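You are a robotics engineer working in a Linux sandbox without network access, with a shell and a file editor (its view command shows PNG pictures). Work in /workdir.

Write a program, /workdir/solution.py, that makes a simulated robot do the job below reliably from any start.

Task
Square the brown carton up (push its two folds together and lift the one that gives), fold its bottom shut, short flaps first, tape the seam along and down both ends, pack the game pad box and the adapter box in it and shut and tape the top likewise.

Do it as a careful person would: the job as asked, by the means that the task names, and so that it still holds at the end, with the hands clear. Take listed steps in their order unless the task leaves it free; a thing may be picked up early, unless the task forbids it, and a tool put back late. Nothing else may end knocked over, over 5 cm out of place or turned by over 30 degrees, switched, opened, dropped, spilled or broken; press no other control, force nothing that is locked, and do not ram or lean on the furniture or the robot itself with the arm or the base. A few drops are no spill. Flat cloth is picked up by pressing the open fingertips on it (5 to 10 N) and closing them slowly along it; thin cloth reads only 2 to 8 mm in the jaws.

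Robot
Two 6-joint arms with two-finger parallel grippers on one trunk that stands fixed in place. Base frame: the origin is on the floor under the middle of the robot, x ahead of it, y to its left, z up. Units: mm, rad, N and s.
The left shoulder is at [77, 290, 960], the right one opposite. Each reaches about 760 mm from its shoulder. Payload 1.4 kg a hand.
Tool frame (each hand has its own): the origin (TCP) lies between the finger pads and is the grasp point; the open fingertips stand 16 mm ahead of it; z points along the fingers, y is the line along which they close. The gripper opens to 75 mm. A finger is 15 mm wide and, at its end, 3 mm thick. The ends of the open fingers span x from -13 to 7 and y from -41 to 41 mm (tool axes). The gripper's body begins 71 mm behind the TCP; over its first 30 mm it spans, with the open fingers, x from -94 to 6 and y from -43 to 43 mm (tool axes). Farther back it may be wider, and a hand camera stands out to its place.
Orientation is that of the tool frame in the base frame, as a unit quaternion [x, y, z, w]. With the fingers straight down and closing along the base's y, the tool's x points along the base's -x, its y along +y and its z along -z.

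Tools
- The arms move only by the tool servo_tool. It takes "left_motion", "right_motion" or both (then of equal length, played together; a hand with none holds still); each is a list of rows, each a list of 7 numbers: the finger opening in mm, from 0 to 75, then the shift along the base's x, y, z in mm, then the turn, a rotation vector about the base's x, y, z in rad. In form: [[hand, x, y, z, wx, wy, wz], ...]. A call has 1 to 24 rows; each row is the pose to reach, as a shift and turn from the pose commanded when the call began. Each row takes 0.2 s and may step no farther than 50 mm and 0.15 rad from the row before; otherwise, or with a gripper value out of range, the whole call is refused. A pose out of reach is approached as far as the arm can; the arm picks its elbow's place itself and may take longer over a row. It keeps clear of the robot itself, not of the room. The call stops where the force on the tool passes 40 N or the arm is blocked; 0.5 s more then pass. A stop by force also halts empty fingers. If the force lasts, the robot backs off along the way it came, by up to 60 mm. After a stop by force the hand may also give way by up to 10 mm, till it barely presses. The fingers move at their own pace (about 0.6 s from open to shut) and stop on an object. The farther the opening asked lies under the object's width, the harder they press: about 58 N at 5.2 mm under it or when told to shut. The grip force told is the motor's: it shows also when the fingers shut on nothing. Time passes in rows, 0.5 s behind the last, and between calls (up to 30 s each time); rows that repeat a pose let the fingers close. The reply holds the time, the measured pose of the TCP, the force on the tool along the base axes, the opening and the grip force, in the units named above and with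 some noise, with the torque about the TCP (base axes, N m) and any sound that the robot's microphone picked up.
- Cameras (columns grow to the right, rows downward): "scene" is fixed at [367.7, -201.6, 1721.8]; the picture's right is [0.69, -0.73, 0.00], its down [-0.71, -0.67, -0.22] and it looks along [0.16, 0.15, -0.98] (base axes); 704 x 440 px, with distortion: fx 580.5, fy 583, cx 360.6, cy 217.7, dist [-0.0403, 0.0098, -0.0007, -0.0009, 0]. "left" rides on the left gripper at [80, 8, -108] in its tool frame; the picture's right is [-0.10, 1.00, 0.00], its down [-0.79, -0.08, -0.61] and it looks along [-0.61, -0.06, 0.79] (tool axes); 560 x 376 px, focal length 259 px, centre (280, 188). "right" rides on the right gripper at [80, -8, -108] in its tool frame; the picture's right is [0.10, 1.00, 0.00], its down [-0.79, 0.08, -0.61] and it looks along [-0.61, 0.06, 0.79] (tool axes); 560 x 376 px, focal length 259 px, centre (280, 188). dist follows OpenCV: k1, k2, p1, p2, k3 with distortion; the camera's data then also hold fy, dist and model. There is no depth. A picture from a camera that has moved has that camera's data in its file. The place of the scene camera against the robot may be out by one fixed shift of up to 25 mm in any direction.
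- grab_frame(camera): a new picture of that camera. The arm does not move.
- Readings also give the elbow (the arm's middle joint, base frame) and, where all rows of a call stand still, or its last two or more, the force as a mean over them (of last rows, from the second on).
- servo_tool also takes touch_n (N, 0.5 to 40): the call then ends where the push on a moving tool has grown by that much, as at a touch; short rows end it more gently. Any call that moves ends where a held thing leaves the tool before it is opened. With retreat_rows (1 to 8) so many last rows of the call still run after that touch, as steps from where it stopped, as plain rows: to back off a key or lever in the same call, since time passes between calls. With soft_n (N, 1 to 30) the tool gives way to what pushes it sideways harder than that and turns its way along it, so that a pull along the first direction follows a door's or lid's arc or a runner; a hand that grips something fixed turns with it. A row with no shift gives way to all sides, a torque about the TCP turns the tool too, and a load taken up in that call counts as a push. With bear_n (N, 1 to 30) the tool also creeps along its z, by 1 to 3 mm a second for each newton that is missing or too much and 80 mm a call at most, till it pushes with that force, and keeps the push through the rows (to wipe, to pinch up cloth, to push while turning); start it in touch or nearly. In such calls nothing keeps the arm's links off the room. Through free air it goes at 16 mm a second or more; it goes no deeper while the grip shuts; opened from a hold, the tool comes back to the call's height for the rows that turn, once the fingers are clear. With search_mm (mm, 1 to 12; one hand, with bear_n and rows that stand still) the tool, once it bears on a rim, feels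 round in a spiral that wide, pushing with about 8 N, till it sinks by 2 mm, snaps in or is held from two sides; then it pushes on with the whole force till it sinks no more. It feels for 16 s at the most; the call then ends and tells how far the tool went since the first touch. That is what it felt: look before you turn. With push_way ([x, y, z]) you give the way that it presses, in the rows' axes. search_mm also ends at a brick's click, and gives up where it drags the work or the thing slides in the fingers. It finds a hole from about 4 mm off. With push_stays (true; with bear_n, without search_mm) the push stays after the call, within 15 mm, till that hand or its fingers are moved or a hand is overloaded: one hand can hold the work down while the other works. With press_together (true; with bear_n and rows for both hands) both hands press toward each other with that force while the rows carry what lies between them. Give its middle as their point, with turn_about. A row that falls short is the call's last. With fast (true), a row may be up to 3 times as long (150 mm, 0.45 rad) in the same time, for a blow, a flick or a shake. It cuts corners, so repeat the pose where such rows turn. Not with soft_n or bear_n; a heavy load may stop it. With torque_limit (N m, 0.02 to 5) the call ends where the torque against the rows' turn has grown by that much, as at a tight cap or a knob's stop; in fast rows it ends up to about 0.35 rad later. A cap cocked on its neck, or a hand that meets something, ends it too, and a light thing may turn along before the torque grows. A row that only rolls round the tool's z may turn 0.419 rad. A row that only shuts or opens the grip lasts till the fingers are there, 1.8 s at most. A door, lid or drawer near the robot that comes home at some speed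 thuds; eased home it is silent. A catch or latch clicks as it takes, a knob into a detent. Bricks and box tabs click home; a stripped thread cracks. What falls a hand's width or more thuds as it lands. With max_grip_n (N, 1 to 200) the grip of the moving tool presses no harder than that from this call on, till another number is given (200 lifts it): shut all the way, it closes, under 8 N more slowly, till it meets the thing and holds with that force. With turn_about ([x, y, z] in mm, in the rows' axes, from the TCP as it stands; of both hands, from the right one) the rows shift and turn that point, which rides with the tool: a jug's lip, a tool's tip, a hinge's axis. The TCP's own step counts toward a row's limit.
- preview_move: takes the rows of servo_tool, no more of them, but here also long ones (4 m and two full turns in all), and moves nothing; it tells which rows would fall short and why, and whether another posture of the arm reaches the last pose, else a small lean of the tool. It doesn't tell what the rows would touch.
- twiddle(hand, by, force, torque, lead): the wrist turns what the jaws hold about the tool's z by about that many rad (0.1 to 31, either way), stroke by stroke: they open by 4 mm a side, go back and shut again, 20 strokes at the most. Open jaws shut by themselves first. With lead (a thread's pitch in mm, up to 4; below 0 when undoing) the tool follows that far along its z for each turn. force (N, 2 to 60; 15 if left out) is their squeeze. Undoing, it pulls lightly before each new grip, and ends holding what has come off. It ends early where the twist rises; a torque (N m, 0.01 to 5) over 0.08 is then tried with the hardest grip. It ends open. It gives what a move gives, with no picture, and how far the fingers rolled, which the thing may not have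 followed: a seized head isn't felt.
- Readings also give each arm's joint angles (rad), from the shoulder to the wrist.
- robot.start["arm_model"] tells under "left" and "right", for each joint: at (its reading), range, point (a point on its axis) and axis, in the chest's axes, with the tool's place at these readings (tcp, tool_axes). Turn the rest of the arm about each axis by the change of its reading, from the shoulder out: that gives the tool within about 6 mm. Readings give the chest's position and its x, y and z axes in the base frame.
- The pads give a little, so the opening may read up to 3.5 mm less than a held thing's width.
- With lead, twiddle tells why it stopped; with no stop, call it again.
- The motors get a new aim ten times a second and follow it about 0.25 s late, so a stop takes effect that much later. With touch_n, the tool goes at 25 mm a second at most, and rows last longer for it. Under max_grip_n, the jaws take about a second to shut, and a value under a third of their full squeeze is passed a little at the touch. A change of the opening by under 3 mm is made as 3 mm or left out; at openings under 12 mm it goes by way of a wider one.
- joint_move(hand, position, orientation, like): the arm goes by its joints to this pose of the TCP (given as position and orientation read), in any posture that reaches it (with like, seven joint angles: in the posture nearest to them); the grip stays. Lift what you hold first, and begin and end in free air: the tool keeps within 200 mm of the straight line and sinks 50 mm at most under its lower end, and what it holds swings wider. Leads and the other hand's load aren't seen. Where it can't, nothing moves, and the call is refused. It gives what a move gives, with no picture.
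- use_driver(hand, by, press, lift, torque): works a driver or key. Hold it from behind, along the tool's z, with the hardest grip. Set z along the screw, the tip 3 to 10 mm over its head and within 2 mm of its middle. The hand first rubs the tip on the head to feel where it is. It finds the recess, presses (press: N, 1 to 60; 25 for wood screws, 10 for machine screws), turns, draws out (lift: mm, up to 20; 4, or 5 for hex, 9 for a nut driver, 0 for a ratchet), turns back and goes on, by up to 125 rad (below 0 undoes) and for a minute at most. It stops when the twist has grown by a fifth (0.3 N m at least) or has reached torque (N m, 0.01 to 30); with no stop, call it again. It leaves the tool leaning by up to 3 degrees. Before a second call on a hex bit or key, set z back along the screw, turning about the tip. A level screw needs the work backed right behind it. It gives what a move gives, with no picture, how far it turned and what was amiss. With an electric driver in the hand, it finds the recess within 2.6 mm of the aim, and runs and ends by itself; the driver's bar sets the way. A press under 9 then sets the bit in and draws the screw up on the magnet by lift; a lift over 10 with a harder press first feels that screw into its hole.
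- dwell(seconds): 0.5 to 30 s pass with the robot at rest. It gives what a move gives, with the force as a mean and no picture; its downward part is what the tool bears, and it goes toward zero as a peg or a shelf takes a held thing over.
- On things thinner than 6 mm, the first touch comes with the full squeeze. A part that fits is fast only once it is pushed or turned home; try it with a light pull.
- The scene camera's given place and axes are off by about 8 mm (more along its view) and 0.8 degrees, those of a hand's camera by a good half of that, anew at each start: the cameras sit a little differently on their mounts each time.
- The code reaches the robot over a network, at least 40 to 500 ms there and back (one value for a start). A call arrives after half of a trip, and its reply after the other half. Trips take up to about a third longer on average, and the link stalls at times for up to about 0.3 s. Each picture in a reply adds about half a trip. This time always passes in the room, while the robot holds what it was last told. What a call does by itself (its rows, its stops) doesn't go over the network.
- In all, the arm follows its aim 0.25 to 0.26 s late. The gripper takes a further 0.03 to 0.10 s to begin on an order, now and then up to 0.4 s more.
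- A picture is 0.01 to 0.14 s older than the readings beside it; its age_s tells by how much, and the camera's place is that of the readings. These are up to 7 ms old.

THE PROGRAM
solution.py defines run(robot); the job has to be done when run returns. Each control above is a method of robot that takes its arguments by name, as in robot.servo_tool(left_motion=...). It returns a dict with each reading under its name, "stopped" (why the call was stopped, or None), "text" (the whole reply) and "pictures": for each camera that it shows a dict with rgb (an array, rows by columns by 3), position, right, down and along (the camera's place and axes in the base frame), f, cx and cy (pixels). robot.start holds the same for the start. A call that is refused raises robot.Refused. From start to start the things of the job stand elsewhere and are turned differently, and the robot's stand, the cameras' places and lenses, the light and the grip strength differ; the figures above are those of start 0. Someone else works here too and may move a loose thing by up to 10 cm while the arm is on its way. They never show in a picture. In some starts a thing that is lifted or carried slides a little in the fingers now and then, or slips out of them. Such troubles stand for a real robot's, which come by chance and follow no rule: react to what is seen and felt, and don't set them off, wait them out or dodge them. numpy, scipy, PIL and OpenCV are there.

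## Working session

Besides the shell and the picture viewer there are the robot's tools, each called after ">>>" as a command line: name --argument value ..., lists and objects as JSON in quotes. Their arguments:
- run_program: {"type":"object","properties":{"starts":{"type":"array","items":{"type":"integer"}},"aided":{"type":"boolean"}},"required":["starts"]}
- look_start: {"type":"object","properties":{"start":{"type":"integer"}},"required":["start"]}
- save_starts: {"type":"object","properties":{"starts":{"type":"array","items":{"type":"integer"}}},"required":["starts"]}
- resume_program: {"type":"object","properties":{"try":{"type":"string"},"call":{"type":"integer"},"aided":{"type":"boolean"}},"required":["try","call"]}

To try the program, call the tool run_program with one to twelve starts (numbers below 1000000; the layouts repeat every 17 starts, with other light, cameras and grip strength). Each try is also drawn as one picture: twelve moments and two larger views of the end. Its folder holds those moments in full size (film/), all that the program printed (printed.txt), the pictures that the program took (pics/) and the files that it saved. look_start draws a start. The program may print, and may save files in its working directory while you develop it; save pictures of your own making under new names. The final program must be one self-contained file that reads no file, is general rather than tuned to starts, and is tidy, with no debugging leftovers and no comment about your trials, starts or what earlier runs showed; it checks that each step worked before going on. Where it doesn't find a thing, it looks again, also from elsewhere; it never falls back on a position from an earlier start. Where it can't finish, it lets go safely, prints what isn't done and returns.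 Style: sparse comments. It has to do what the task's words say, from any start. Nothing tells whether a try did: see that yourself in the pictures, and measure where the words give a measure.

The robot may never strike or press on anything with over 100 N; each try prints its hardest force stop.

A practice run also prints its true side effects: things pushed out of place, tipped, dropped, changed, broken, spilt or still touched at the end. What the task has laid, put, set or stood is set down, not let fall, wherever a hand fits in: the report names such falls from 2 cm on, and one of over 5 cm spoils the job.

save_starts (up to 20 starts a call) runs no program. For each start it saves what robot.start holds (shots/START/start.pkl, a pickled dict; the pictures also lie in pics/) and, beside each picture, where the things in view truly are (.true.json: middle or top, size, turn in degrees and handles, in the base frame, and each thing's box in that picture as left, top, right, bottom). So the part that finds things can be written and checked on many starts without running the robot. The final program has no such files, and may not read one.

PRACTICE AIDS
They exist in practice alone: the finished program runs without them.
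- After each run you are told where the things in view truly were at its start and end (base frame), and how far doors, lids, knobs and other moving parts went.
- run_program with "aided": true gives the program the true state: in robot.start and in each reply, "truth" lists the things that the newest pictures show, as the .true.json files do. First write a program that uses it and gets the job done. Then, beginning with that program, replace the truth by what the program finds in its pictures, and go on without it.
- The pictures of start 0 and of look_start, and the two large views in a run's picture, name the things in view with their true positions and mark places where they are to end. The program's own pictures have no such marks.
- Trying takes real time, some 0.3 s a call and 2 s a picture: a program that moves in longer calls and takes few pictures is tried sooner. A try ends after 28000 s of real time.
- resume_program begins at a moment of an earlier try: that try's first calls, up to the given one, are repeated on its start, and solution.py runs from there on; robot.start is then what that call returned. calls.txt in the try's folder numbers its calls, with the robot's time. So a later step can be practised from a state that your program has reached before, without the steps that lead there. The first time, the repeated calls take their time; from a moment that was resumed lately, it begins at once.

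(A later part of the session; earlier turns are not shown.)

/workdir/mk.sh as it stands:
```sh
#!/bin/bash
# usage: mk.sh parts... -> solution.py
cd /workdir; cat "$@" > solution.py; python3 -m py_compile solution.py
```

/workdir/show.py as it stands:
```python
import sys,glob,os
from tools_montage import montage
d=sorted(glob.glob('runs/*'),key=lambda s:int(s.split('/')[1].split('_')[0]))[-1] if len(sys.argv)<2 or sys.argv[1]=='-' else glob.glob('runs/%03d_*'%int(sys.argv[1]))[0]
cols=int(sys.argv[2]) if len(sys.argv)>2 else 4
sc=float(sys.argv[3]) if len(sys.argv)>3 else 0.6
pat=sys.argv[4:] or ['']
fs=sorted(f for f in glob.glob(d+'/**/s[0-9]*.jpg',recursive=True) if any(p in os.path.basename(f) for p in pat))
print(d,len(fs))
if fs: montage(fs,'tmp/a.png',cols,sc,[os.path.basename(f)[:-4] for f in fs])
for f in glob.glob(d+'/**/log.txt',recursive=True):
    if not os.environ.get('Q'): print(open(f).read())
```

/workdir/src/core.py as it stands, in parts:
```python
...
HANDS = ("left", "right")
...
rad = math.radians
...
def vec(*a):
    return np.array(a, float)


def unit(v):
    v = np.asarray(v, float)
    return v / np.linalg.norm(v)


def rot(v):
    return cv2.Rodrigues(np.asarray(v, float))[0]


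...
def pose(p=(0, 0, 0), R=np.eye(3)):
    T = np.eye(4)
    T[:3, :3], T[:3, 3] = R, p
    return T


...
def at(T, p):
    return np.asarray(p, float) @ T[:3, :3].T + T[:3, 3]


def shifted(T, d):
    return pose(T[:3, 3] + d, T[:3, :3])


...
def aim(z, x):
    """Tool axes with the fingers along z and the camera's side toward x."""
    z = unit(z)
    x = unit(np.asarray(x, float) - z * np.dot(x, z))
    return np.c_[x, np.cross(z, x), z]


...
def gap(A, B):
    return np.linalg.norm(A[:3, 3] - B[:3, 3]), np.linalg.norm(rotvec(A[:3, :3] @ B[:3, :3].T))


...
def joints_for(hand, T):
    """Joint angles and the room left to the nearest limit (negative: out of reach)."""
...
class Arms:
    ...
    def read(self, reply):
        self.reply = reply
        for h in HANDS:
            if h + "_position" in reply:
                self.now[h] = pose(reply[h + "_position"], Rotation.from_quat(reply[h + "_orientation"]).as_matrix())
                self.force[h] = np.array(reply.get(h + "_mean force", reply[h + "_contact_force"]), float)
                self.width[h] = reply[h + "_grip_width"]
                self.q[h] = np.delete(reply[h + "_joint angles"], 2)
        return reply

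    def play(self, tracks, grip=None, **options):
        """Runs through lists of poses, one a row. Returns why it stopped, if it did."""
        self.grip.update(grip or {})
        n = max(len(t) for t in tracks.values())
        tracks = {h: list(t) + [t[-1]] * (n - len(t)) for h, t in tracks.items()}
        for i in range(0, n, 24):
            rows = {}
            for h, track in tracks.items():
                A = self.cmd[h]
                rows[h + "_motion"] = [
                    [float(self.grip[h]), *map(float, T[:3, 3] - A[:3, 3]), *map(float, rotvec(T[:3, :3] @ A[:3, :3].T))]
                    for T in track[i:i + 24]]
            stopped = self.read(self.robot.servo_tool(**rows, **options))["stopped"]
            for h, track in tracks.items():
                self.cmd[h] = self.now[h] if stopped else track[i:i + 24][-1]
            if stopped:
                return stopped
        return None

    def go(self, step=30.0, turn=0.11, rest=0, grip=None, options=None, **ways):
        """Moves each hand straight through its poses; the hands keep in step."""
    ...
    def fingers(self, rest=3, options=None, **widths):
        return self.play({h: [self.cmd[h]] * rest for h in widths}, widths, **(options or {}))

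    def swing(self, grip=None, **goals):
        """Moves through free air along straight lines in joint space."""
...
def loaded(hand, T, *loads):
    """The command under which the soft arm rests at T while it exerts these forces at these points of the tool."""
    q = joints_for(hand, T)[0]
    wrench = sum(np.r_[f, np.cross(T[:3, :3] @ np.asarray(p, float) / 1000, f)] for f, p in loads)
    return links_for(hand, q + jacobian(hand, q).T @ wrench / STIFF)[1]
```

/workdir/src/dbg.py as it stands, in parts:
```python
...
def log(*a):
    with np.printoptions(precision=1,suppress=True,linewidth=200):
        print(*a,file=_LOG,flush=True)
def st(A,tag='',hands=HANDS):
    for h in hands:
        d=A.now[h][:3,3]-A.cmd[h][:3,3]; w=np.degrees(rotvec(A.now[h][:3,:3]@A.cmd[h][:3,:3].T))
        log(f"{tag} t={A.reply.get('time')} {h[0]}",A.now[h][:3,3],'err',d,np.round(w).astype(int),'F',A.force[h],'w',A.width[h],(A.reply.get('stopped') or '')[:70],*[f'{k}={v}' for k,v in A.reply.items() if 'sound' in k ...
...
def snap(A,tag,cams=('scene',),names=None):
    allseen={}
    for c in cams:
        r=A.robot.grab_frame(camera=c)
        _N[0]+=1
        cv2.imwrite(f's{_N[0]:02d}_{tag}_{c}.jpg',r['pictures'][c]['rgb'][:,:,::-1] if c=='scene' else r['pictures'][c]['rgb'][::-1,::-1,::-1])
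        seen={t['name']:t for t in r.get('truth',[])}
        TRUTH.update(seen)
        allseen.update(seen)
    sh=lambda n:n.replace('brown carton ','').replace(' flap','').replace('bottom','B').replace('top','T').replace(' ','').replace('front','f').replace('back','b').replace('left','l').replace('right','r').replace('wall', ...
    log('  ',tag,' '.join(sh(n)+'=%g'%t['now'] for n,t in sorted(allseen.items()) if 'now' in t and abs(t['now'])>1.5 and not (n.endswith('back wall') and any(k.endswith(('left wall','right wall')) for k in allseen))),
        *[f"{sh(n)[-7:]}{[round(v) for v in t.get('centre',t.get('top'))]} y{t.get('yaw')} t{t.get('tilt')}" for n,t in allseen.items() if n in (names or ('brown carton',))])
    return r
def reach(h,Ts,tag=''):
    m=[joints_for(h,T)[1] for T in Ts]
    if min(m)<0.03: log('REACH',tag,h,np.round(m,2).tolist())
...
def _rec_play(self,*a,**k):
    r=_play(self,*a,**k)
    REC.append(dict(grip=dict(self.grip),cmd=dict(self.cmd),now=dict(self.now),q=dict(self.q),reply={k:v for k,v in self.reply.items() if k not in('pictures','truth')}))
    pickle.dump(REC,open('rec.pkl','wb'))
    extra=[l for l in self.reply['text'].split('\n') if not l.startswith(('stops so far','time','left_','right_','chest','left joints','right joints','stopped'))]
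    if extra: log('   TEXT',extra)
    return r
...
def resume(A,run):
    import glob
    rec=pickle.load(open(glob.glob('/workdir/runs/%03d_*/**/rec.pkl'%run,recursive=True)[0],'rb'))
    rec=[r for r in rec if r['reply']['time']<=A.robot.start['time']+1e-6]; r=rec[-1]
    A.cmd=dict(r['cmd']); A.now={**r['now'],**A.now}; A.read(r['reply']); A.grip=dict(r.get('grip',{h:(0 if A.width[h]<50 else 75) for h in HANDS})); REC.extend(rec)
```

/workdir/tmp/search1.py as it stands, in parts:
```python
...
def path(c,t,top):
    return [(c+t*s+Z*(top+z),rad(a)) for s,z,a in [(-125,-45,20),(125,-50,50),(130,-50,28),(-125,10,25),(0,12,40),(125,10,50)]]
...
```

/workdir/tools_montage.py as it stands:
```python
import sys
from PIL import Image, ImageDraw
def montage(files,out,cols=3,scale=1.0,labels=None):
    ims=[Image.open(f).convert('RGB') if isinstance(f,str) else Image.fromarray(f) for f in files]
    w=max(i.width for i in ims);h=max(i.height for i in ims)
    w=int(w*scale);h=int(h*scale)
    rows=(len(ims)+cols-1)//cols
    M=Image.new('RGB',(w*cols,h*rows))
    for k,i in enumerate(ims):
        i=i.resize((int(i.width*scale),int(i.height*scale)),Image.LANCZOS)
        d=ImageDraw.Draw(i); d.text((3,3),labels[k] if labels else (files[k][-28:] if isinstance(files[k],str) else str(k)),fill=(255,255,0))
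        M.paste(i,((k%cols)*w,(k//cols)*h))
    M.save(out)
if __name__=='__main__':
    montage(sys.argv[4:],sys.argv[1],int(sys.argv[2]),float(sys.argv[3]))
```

```bash
cd /workdir; python3 show.py - 4 0.5
```

```text
runs/020_start15 7
at t=49.6 r [ 341.1 -186.5  909. ] err [-1.2 -0.5  0.1] [0 0 0] F [-1.8 -0.6  1.3] w 59.7 
grip t=51.4 r [ 341.6 -187.2  915.3] err [-0.7 -1.2  1.4] [0 0 0] F [ 0.7 -0.1 -1.1] w 2.7 
   grip bB=-7 lW=91 rW=91 ncarton[444, -189, 743] y-89.0 t1
   70 lW=90.2 rW=90.2 ncarton[370, -183, 884] y-46.0 t71
REACH 83 right [0.01]
83 t=60.3 r [ 481.2  -79.  1008.6] err [-0.6  1.4 -2.4] [1 0 0] F [-3.9 -3.2 -3.4] w 2.7 
   83 bB=-1.9 lW=90.2 rW=90.2 ncarton[369, -183, 881] y-46.0 t83
down t=62.0 r [481.9 -79.2 995. ] err [ 0.   1.2 -2. ] [0 0 0] F [1.9 1.9 0.6] w 2.7 
   down lW=89.1 rW=89.1 ncarton[368, -183, 871] y-46.0 t84
   open lW=89 rW=89 ncarton[367, -182, 871] y-46.0 t90
   free lW=89 rW=89 ncarton[367, -182, 871] y-46.0 t90
```

View /workdir/tmp/a.png

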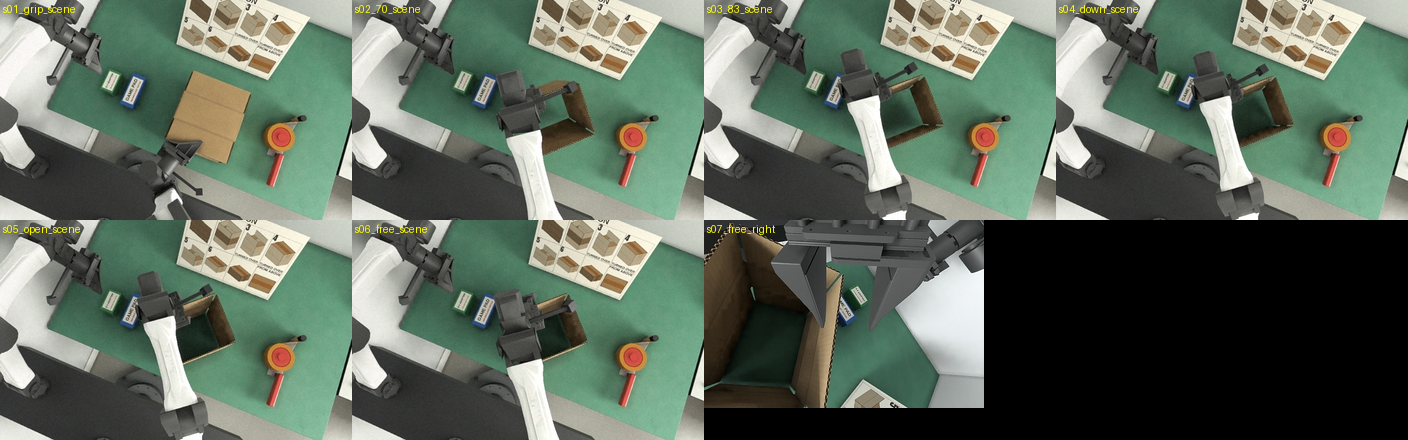

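```bash
cd /workdir
tail -2 runs/020*/calls.txt
cat > src/e8.py <<'E'
def tipat(p,R,pt=vec(2,0,16)): return pose(p-R@pt,R)
def run(robot):
    A=Arms(robot); resume(A,20)
    C=pose((427,-126,918),rot(Z*rad(134)))
    e={'left':C[:3,0],'right':-C[:3,0]}
    def S(h,a,off=0,r=58,f=0):
        o=e[h]; a_=rad(a); along=Z*math.cos(a_)-o*math.sin(a_); n=o*math.cos(a_)+Z*math.sin(a_)
        p=C[:3,3]+110*o+along*r+n*(3+off); pitch=rad(np.interp(a,[0,90,135],[40,55,62]))
        lat=0 if h=='left' else 0.55
        z=-o*math.cos(pitch)-Z*math.sin(pitch)+lat*unit(vec(1,1,0))
        T=tipat(p,aim(z,o)); reach(h,[T],str(a))
        return loaded(h,T,(-n*f,vec(2,0,16)))
    def rep(tag):
        o=[]
        for h in HANDS:
            d=at(A.now[h],vec(2,0,16))-C[:3,3]-110*e[h]
            er=at(A.now[h],vec(2,0,16))-at(A.cmd[h],vec(2,0,16))
            o+=[h[0],'ang %.0f r %.0f'%(math.degrees(math.atan2(-d@e[h],d[2])),math.hypot(d@e[h],d[2])),'err',vec(er@e[h],er[2]),'F',vec(A.force[h]@e[h],A.force[h][2])]
        log(tag,*o,A.reply['stopped'] or ''); snap(A,tag)
    A.go(right=shifted(A.cmd['right'],Z*40))
    A.swing(grip={'left':0,'right':0},**{h:shifted(S(h,0,30),Z*70) for h in HANDS})
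    A.go(**{h:S(h,0,20) for h in HANDS},rest=2); rep('pre')
    last=0
    for a in (15,35,60,90,115,135,150):
        A.go(**{h:[S(h,t,0,f=2) for t in np.linspace(last,a,4)[1:]] for h in HANDS},step=5,rest=2); rep('a%d'%a); last=a
    A.go(**{h:[S(h,t) for t in (130,110,90,70,50,30)] for h in HANDS},step=8,rest=2); rep('back')
E
./mk.sh src/core.py src/dbg.py src/gun0.py src/e8.py
```

```text
41 67.1 s grab_frame
42 67.2 s grab_frame
```

>>> resume_program --try "020_start15" --call 42 --aided true

```text
start 15: the program ran to its end; ended at 94 s after 20 calls; force stops 0; side effects: none; picture: runs/021_start15/film.png
truly, at the start (base frame, mm): brown carton middle [440.0, -85.0, 742.0], turned -90.0 degrees; game pad box middle [450.0, 125.0, 760.0], turned -90.0 degrees; brown carton inside top [395.0, -85.0, 823.0], turned -90.0 degrees; adapter box middle [450.0, 220.0, 765.0], turned -90.0 degrees; red tape gun middle [460.0, -494.0, 769.0], turned 0.0 degrees; brown carton right bottom flap middle [353.0, -275.0, 745.0], turned to -0.0 degrees (shut 90.0, open 0.0); brown carton back bottom flap middle [349.0, -245.0, 751.0], turned to 0.0 degrees (shut 90.0, open 0.0); brown carton left bottom flap middle [353.0, -55.0, 748.0], turned to 0.0 degrees (shut 90.0, open 0.0); brown carton left wall middle [440.0, -55.0, 748.0], turned to 2.0 degrees (shut 90.0, open 0.0); brown carton front bottom flap middle [349.0, -85.0, 742.0], turned to 0.0 degrees (shut 90.0, open 0.0); brown carton back wall middle [440.0, -245.0, 751.0], turned to 178.0 degrees (shut 90.0, open 0.0); brown carton left top flap middle [527.0, -55.0, 748.0], turned to 0.0 degrees (shut 90.0, open 0.0); brown carton front top flap middle [531.0, -85.0, 742.0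], turned to 0.0 degrees (shut 90.0, open 0.0); brown carton back top flap middle [531.0, -245.0, 751.0], turned to 0.0 degrees (shut 90.0, open 0.0)
truly, at the end (base frame, mm): brown carton middle [326.0, -115.0, 871.0], turned -47.0 degrees; game pad box middle [448.0, 131.0, 760.0], turned -92.0 degrees; brown carton inside top [386.0, -60.0, 916.0], turned -47.0 degrees; adapter box middle [450.0, 220.0, 765.0], turned -90.0 degrees; brown carton right bottom flap middle [465.0, -144.0, 959.0], turned to -0.1 degrees (shut 90.0, open 0.0); brown carton back bottom flap middle [452.0, -9.0, 963.0], turned to -1.3 degrees (shut 90.0, open 0.0); brown carton back wall middle [451.0, -10.0, 871.0], turned to 92.9 degrees (shut 90.0, open 0.0); brown carton right wall middle [465.0, -144.0, 871.0], turned to 87.1 degrees (shut 90.0, open 0.0); brown carton back top flap middle [448.0, -12.0, 780.0], turned to 5.6 degrees (shut 90.0, open 0.0); brown carton front bottom flap middle [326.0, -116.0, 963.0], turned to -1.5 degrees (shut 90.0, open 0.0); brown carton left bottom flap middle [331.0, -2.0, 947.0], turned to 44.2 degrees (shut 90.0, open 0.0); brown carton left wall middle [313.0, 20.0, 871.0], turned to 87.1 degrees (shut 90.0, open 0.0); brown carton left top flap middle [313.0, 19.0, 784.0], turned to 0.9 degrees (shut 90.0, open 0.0); brown carton right top flap middle [465.0, -144.0, 784.0], turned to 0.2 degrees (shut 90.0, open 0.0); brown carton front top flap middle [326.0, -115.0, 780.0], turned to -0.0 degrees (shut 90.0, open 0.0); leaflet middle [810.0, -165.0, 873.0], turned -90.0 degrees
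truly, parts that move: brown carton right bottom flap turns from 90 (shut) to 0 (open) degrees: -0 at the start, -0.1 to -0 on the way, -0.1 at the end; brown carton back bottom flap turns from 90 (shut) to 0 (open) degrees: 0 at the start, -7 to 0 on the way, -1.3 at the end; brown carton left bottom flap turns from 90 (shut) to 0 (open) degrees: 0 at the start, -0.1 to 84.4 on the way, 44.2 at the end; brown carton left wall turns from 90 (shut) to 0 (open) degrees: 2 at the start, 2 to 91.8 on the way, 87.1 at the end; brown carton front bottom flap turns from 90 (shut) to 0 (open) degrees: 0 at the start, -1.5 to 0.3 on the way, -1.5 at the end; brown carton back wall turns from 90 (shut) to 0 (open) degrees: 178 at the start, 88.2 to 178 on the way, 92.9 at the end; brown carton left top flap turns from 90 (shut) to 0 (open) degrees: 0 at the start, 0 to 1.2 on the way, 0.9 at the end; brown carton front top flap turns from 90 (shut) to 0 (open) degrees: 0 at the start, -1.4 to 1.4 on the way, -0 at the end
```

```bash
cd /workdir; python3 show.py - 5 0.45
```

```text
runs/021_start15 9
REACH 0 right [-0.92]
   TEXT ['right hand out of reach, approached as far as the arm can: row 4 (row 4: joint 6 at its end (1 is at the shoulder); short by 5.0 mm and 0.035 rad)']
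REACH 0 right [-0.9]
pre l ang -107 r 70 err [ 43.8 -78.2] F [2.  0.6] r ang 37 r 87 err [-75.3  11.5] F [0.3 0.1] 
   pre lW=89 rW=89 ncarton[367, -182, 871] y-46.0 t90
REACH 5.0 right [-0.82]
REACH 10.0 right [-0.78]
REACH 15.0 right [-0.75]
a15 l ang -127 r 29 err [ 42.4 -79.3] F [ 3.9 -0.5] r ang 56 r 116 err [-74.5   9.7] F [0.6 0.1] 
   a15 lW=89 rW=89 ncarton[367, -182, 871] y-46.0 t90
REACH 21.666666666666668 right [-0.7]
REACH 28.333333333333336 right [-0.66]
REACH 35.0 right [-0.62]
a35 l ang -165 r 30 err [ 42.8 -77.9] F [ 4.  -0.5] r ang 63 r 126 err [-74.5  11.5] F [-0.1 -0.1] 
   a35 lW=89 rW=89 ncarton[367, -182, 871] y-46.0 t90
REACH 43.333333333333336 right [-0.56]
REACH 51.66666666666667 right [-0.52]
REACH 60.0 right [-0.47]
a60 l ang 176 r 53 err [ 43.4 -77.2] F [ 2.2 -0.2] r ang 73 r 133 err [-73.2  14.2] F [ 0.  -0.7] 
   a60 lW=89 rW=89 ncarton[367, -182, 871] y-46.0 t90
REACH 70.0 right [-0.42]
REACH 80.0 right [-0.38]
REACH 90.0 right [-0.34]
a90 l ang 175 r 85 err [ 41.9 -76.7] F [-1.6  0.2] r ang 76 r 140 err [-77.5  39.1] F [ 0.3 11.2] 
   a90 bT=4 lW=89 rW=89 ncarton[367, -174, 875] y-47.0 t90
REACH 98.33333333333333 right [-0.32]
REACH 106.66666666666667 right [-0.3]
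REACH 115.0 right [-0.29]
a115 l ang -179 r 112 err [ 42.4 -77.5] F [-2.6 -0.9] r ang 73 r 135 err [-79.2  68.5] F [-0.2 16.2] 
   a115 bT=13.5 lW=89 rW=89 ncarton[376, -164, 874] y-48.0 t91
REACH 121.66666666666667 right [-0.28]
REACH 128.33333333333334 right [-0.27]
REACH 135.0 right [-0.26]
a135 l ang -173 r 129 err [ 43.1 -78. ] F [ 2.6 -0.3] r ang 70 r 127 err [-84.6  86.5] F [-1.1 21.6] 
   a135 bT=18 lW=88.2 rW=88.2 ncarton[379, -159, 872] y-49.0 t92
REACH 140.0 right [-0.27]
REACH 145.0 right [-0.28]
REACH 150.0 right [-0.29]
a150 l ang -169 r 136 err [ 41.3 -73.9] F [3.3 0.1] r ang 104 r 94 err [-69.5  28.8] F [1.  3.6] 
   a150 bT=5.8 lB=84.4 lW=87.5 rW=87.5 ncarton[341, -123, 871] y-49.0 t90
REACH 130 right [-0.27]
REACH 110 right [-0.29]
REACH 90 right [-0.34]
REACH 70 right [-0.42]
REACH 50 right [-0.52]
REACH 30 right [-0.65]
back l ang -150 r 40 err [ 46.4 -86.9] F [-1.9 -0.7] r ang 58 r 119 err [-74.5  10.5] F [-0. -0.] 
   back bT=5.6 lB=44.2 lW=87.1 rW=87.1 ncarton[326, -115, 871] y-47.0 t90
```

View /workdir/tmp/a.png

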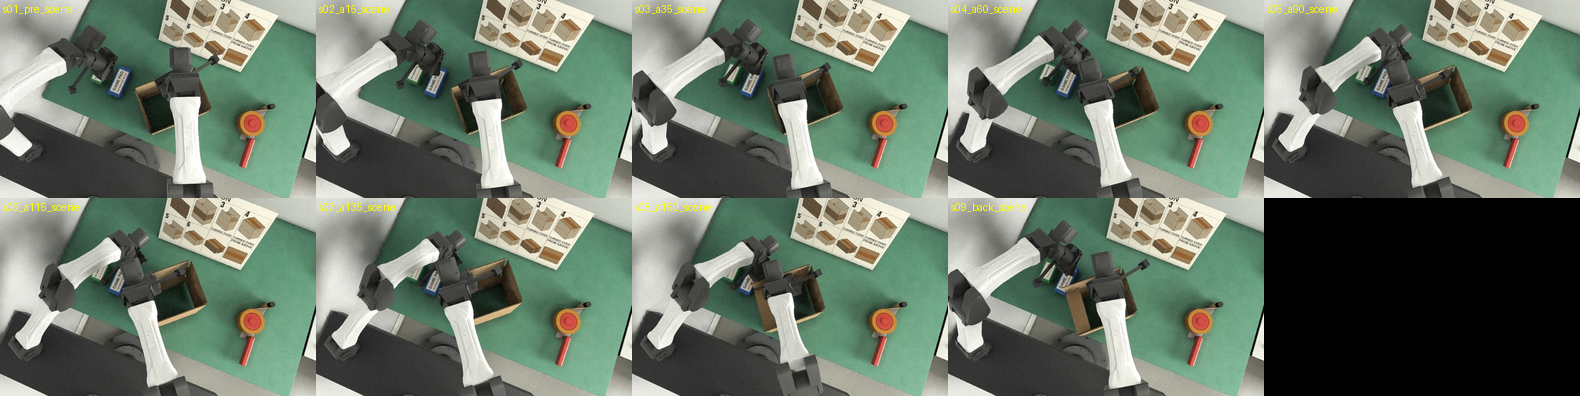

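```bash
cd /workdir
cat > dry.py <<'E'
"""Dry run of solution.py on a perfect mock robot: shows reach problems. usage: dry.py [run [call]]"""
import sys,os,glob,pickle,numpy as np
from scipy.spatial.transform import Rotation as Ro
os.makedirs('/workdir/tmp/dry',exist_ok=True); os.chdir('/workdir/tmp/dry'); open('log.txt','w'); sys.path.insert(0,'/workdir')
import solution as S
class Mock:
    class Refused(Exception): pass
    def __init__(s):
        s.start=pickle.load(open('/workdir/shots/15/start.pkl','rb')); s.pics=s.start['pictures']; s.n=0
        s.T={h:S.pose(s.start[h+'_position'],Ro.from_quat(s.start[h+'_orientation']).as_matrix()) for h in S.HANDS}; s.w={h:75 for h in S.HANDS}; s.t=0
        if len(sys.argv)>1:
            d=glob.glob('/workdir/runs/%03d_*'%int(sys.argv[1]))[0]; L=open(d+'/calls.txt').read().split('\n')[:-1]
            s.t=float(L[int(sys.argv[2])-1 if len(sys.argv)>2 else -1].split()[1])+0.06
            r=[r for r in pickle.load(open(d+'/rec.pkl','rb')) if r['reply']['time']<=s.t][-1]; s.T=dict(r['cmd']); s.start=s.reply()
    def reply(s):
        r=dict(time=round(s.t,1),stopped=None,text='',pictures=s.pics,truth=[])
        for h in S.HANDS:
            r.update({h+'_position':s.T[h][:3,3],h+'_orientation':Ro.from_matrix(s.T[h][:3,:3]).as_quat(),h+'_contact_force':[0,0,0],h+'_torque':[0,0,0],h+'_grip_width':s.w[h],h+'_joint angles':np.insert(S.joints_for(h,s.T[h])[0],2,0)})
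        return r
    def servo_tool(s,**k):
        s.n+=1
        for h in S.HANDS:
            rows=k.get(h+'_motion')
            if rows is None: continue
            Ts=[S.pose(s.T[h][:3,3]+r[1:4],S.rot(r[4:])@s.T[h][:3,:3]) for r in rows]
            m=[S.joints_for(h,T)[1] for T in Ts]; i=int(np.argmin(m))
            g=[S.gap(a,b) for a,b in zip([s.T[h]]+Ts,Ts)]
            if max(a for a,b in g)>50 or max(b for a,b in g)>.15: print('call',s.n,h,'STEP',np.max(g,0))
            if m[i]<0.08:
                f=sys._getframe(); names=[]
                while f:
                    if f.f_code.co_filename.endswith('solution.py'): names.append('%s:%d'%(f.f_code.co_name,f.f_lineno))
                    f=f.f_back
                print('call',s.n,h,'margin %.2f row %d/%d'%(m[i],i+1,len(m)),Ts[i][:3,3].round(),S.joints_for(h,Ts[i])[0].round(2),names[-2:])
            s.T[h]=Ts[-1]; s.w[h]=rows[-1][0]
        s.t+=0.5+0.2*len(rows); return s.reply()
    def grab_frame(s,**k): return s.reply()
    def dwell(s,seconds): s.t+=seconds; return s.reply()
m=Mock(); S.run(m); print('dry run done: %d calls, t=%.0f'%(m.n,m.t))
E
python3 - <<'E'
s=open('src/core.py').read()
s=s.replace('''            stopped = self.read(self.robot.servo_tool(**rows, **options))["stopped"]
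''','''            reply = self.read(self.robot.servo_tool(**rows, **options))
            stopped = reply["stopped"] or ("out of reach" if "out of reach" in reply["text"] else None)
''')
open('src/core.py','w').write(s)
s=open('src/e8.py').read()
s=s[:s.index("    def rep(tag)")].replace("[40,55,62]","[35,55,62]")+'''    def rep(tag):
        h='left'
        d=at(A.now[h],vec(2,0,16))-C[:3,3]-110*e[h]
        er=at(A.now[h],vec(2,0,16))-at(A.cmd[h],vec(2,0,16))
        log(tag,'ang %.0f r %.0f'%(math.degrees(math.atan2(-d@e[h],d[2])),math.hypot(d@e[h],d[2])),'err',vec(er@e[h],er[2]),'F',vec(A.force[h]@e[h],A.force[h][2]),A.reply['stopped'] or ''); snap(A,tag)
    side=C[:3,1]
    T=pose(C[:3,3]+side*81.5+Z*52-C[:3,0]*50,aim(-Z,-C[:3,0]*1)@rot(Y*rad(-15)))
    if T[:3,2]@C[:3,0]>0: T=pose(T[:3,3],aim(-Z,-C[:3,0]*1)@rot(Y*rad(15)))
    log(T[:3,2])
    U=pose(T[:3,3]+Z*60,rot(C[:3,0]*rad(20)*np.sign(np.cross(C[:3,0],-Z)@-side))@T[:3,:3])
    A.go(right=U,grip={'right':50}); A.go(right=T,step=10,rest=1); A.fingers(right=0); st(A,'hold',['right'])
    A.swing(grip={'left':0},left=shifted(S('left',0,30),Z*40))
    A.go(left=S('left',0,20),rest=2); rep('pre')
    last=0
    for a,f in ((10,0),(25,1),(45,2),(70,3),(90,3),(115,3),(135,3),(155,3)):
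        A.go(left=[S('left',t,0,f=f) for t in np.linspace(last,a,4)[1:]],step=5,rest=2); rep('a%d'%a); last=a
    A.go(left=[S('left',t) for t in (130,110,90,70,50,30)],step=8,rest=2); rep('back')
'''
open('src/e8.py','w').write(s)
E
./mk.sh src/core.py src/dbg.py src/gun0.py src/e8.py; python3 dry.py 20; head -3 tmp/dry/log.txt
```

```text
[ 0.2 -0.2 -1. ]
   TEXT ['']
   TEXT ['']Traceback (most recent call last):
  File "/workdir/dry.py", line 39, in <module>
    m=Mock(); S.run(m); print('dry run done: %d calls, t=%.0f'%(m.n,m.t))
              ~~~~~^^^
  File "/workdir/solution.py", line 298, in run
    A.swing(grip={'left':0},left=shifted(S('left',0,30),Z*40))
    ~~~~~~~^^^^^^^^^^^^^^^^^^^^^^^^^^^^^^^^^^^^^^^^^^^^^^^^^^^
  File "/workdir/solution.py", line 184, in swing
    return self.play(tracks, grip)
           ~~~~~~~~~^^^^^^^^^^^^^^
  File "/workdir/solution.py", line 236, in _rec_play
    r=_play(self,*a,**k)
  File "/workdir/solution.py", line 153, in play
    reply = self.read(self.robot.servo_tool(**rows, **options))
                      ~~~~~~~~~~~~~~~~~~~~~^^^^^^^^^^^^^^^^^^^
  File "/workdir/dry.py", line 36, in servo_tool
    s.t+=0.5+0.2*len(rows); return s.reply()
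                 ~~~^^^^^^
TypeError: object of type 'NoneType' has no len()
```

```bash
cd /workdir; sed -i "s/s.t+=0.5+0.2\*len(rows)/s.t+=0.5+0.2*len(k.get('left_motion') or k['right_motion'])/" dry.py; sed -i "s/if not l.startswith(('stops so far'/if l and not l.startswith(('stops so far'/" src/dbg.py; ./mk.sh src/core.py src/dbg.py src/gun0.py src/e8.py; python3 dry.py 20; grep REACH tmp/dry/log.txt
```

```text
dry run done: 14 calls, t=99
```

>>> resume_program --try "020_start15" --call 42 --aided true

```text
start 15: the program ran to its end; ended at 91 s after 24 calls; force stops 0; side effects: carton front bottom is still touched; carton left bottom is still touched; picture: runs/022_start15/film.png
truly, at the start (base frame, mm): brown carton middle [440.0, -85.0, 742.0], turned -90.0 degrees; game pad box middle [450.0, 125.0, 760.0], turned -90.0 degrees; brown carton inside top [395.0, -85.0, 823.0], turned -90.0 degrees; adapter box middle [450.0, 220.0, 765.0], turned -90.0 degrees; red tape gun middle [460.0, -494.0, 769.0], turned 0.0 degrees; brown carton right bottom flap middle [353.0, -275.0, 745.0], turned to -0.0 degrees (shut 90.0, open 0.0); brown carton back bottom flap middle [349.0, -245.0, 751.0], turned to 0.0 degrees (shut 90.0, open 0.0); brown carton left bottom flap middle [353.0, -55.0, 748.0], turned to 0.0 degrees (shut 90.0, open 0.0); brown carton left wall middle [440.0, -55.0, 748.0], turned to 2.0 degrees (shut 90.0, open 0.0); brown carton front bottom flap middle [349.0, -85.0, 742.0], turned to 0.0 degrees (shut 90.0, open 0.0); brown carton back wall middle [440.0, -245.0, 751.0], turned to 178.0 degrees (shut 90.0, open 0.0); brown carton left top flap middle [527.0, -55.0, 748.0], turned to 0.0 degrees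 (shut 90.0, open 0.0); brown carton front top flap middle [531.0, -85.0, 742.0], turned to 0.0 degrees (shut 90.0, open 0.0); brown carton back top flap middle [531.0, -245.0, 751.0], turned to 0.0 degrees (shut 90.0, open 0.0)
truly, at the end (base frame, mm): brown carton middle [365.0, -184.0, 871.0], turned -47.0 degrees; game pad box middle [450.0, 125.0, 760.0], turned -90.0 degrees; brown carton inside top [425.0, -129.0, 916.0], turned -47.0 degrees; adapter box middle [450.0, 220.0, 765.0], turned -90.0 degrees; brown carton left bottom flap middle [371.0, -95.0, 959.0], turned to 4.6 degrees (shut 90.0, open 0.0); brown carton front bottom flap middle [365.0, -185.0, 963.0], turned to -0.8 degrees (shut 90.0, open 0.0); brown carton left wall middle [371.0, -92.0, 871.0], turned to 53.4 degrees (shut 90.0, open 0.0); brown carton right bottom flap middle [521.0, -257.0, 959.0], turned to -0.0 degrees (shut 90.0, open 0.0); brown carton back bottom flap middle [527.0, -164.0, 963.0], turned to -0.3 degrees (shut 90.0, open 0.0); brown carton right wall middle [521.0, -257.0, 871.0], turned to 53.4 degrees (shut 90.0, open 0.0); brown carton back wall middle [527.0, -165.0, 871.0], turned to 126.6 degrees (shut 90.0, open 0.0); brown carton left top flap middle [371.0, -93.0, 784.0], turned to 1.2 degrees (shut 90.0, open 0.0); brown carton front top flap middle [365.0, -184.0, 780.0], turned to 0.8 degrees (shut 90.0, open 0.0); brown carton right top flap middle [521.0, -257.0, 784.0], turned to -0.0 degrees (shut 90.0, open 0.0); brown carton back top flap middle [527.0, -165.0, 780.0], turned to 0.1 degrees (shut 90.0, open 0.0); red tape gun middle [460.0, -494.0, 769.0], turned 0.0 degrees
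truly, parts that move: brown carton right bottom flap turns from 90 (shut) to 0 (open) degrees: -0 at the start, -0 to -0 on the way, -0 at the end; brown carton back bottom flap turns from 90 (shut) to 0 (open) degrees: 0 at the start, -0.3 to 0 on the way, -0.3 at the end; brown carton left bottom flap turns from 90 (shut) to 0 (open) degrees: 0 at the start, 0 to 4.6 on the way, 4.6 at the end; brown carton left wall turns from 90 (shut) to 0 (open) degrees: 2 at the start, 2 to 89 on the way, 53.4 at the end; brown carton front bottom flap turns from 90 (shut) to 0 (open) degrees: 0 at the start, -0.8 to 0.3 on the way, -0.8 at the end; brown carton back wall turns from 90 (shut) to 0 (open) degrees: 178 at the start, 91 to 178 on the way, 126.6 at the end; brown carton left top flap turns from 90 (shut) to 0 (open) degrees: 0 at the start, 0 to 1.2 on the way, 1.2 at the end; brown carton front top flap turns from 90 (shut) to 0 (open) degrees: 0 at the start, 0 to 1.4 on the way, 0.8 at the end
```

```bash
cd /workdir; python3 show.py - 5 0.45
```

```text
runs/022_start15 10
[ 0.2 -0.2 -1. ]
hold t=72.6 r [ 402.2 -220.   969.3] err [-0.9 -1.4 -0.7] [0 0 0] F [-0.4 -0.4  0. ] w 2.7 
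pre ang -21 r 65 err [0.4 2.8] F [-0.2  1.7] 
   pre lW=88.9 rW=88.9 ncarton[365, -183, 871] y-47.0 t90
a10 ang 5 r 57 err [ 1.7 -0.7] F [ 3.8 -1.4] 
   a10 lW=81.8 rW=81.8 ncarton[365, -183, 871] y-47.0 t90
a25 ang 22 r 57 err [ 3.4 -2.2] F [ 4.7 -1.5] 
   a25 lB=2.7 lW=70.7 rW=70.7 ncarton[365, -183, 871] y-47.0 t90
a45 ang 44 r 51 err [ 4.9 -3.1] F [ 3.5 -0.7] 
   a45 lB=2.8 lW=61 rW=60.9 ncarton[365, -183, 871] y-47.0 t90
a70 ang 71 r 48 err [2.1 6.5] F [5.4 0.8] 
   a70 lB=4.6 lW=53.4 rW=53.4 ncarton[365, -184, 871] y-47.0 t90
   TEXT ['left hand out of reach, approached as far as the arm can: row 1 (row 1: the arm would meet the other arm; short by 4.0 mm and 0.017 rad)']
a90 ang 71 r 48 err [0. 0.] F [3.7 0.9] 
   a90 lB=4.6 lW=53.4 rW=53.4 ncarton[365, -184, 871] y-47.0 t90
   TEXT ['left hand out of reach, approached as far as the arm can: row 1 (row 1: the arm would meet the other arm; short by 5.0 mm and 0.017 rad)']
a115 ang 71 r 48 err [0. 0.] F [2.5 0.3] 
   a115 lB=4.6 lW=53.4 rW=53.4 ncarton[365, -184, 871] y-47.0 t90
   TEXT ['left hand out of reach, approached as far as the arm can: row 1 (row 1: the arm would meet the other arm; short by 5.0 mm and 0.017 rad)']
a135 ang 71 r 48 err [0. 0.] F [2.9 0.7] 
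   a135 lB=4.6 lW=53.4 rW=53.4 ncarton[365, -184, 871] y-47.0 t90
   TEXT ['left hand out of reach, approached as far as the arm can: row 1 (row 1: the arm would meet the other arm; short by 5.0 mm and 0.017 rad)']
a155 ang 71 r 48 err [0. 0.] F [2.6 0.8] 
   a155 lB=4.6 lW=53.4 rW=53.4 ncarton[365, -184, 871] y-47.0 t90
   TEXT ['left hand out of reach, approached as far as the arm can: row 1 (row 1: the arm would meet the other arm; short by 7.0 mm and 0.017 rad)']
back ang 71 r 48 err [0. 0.] F [3.  0.9] 
   back lB=4.6 lW=53.4 rW=53.4 ncarton[365, -184, 871] y-47.0 t90
```

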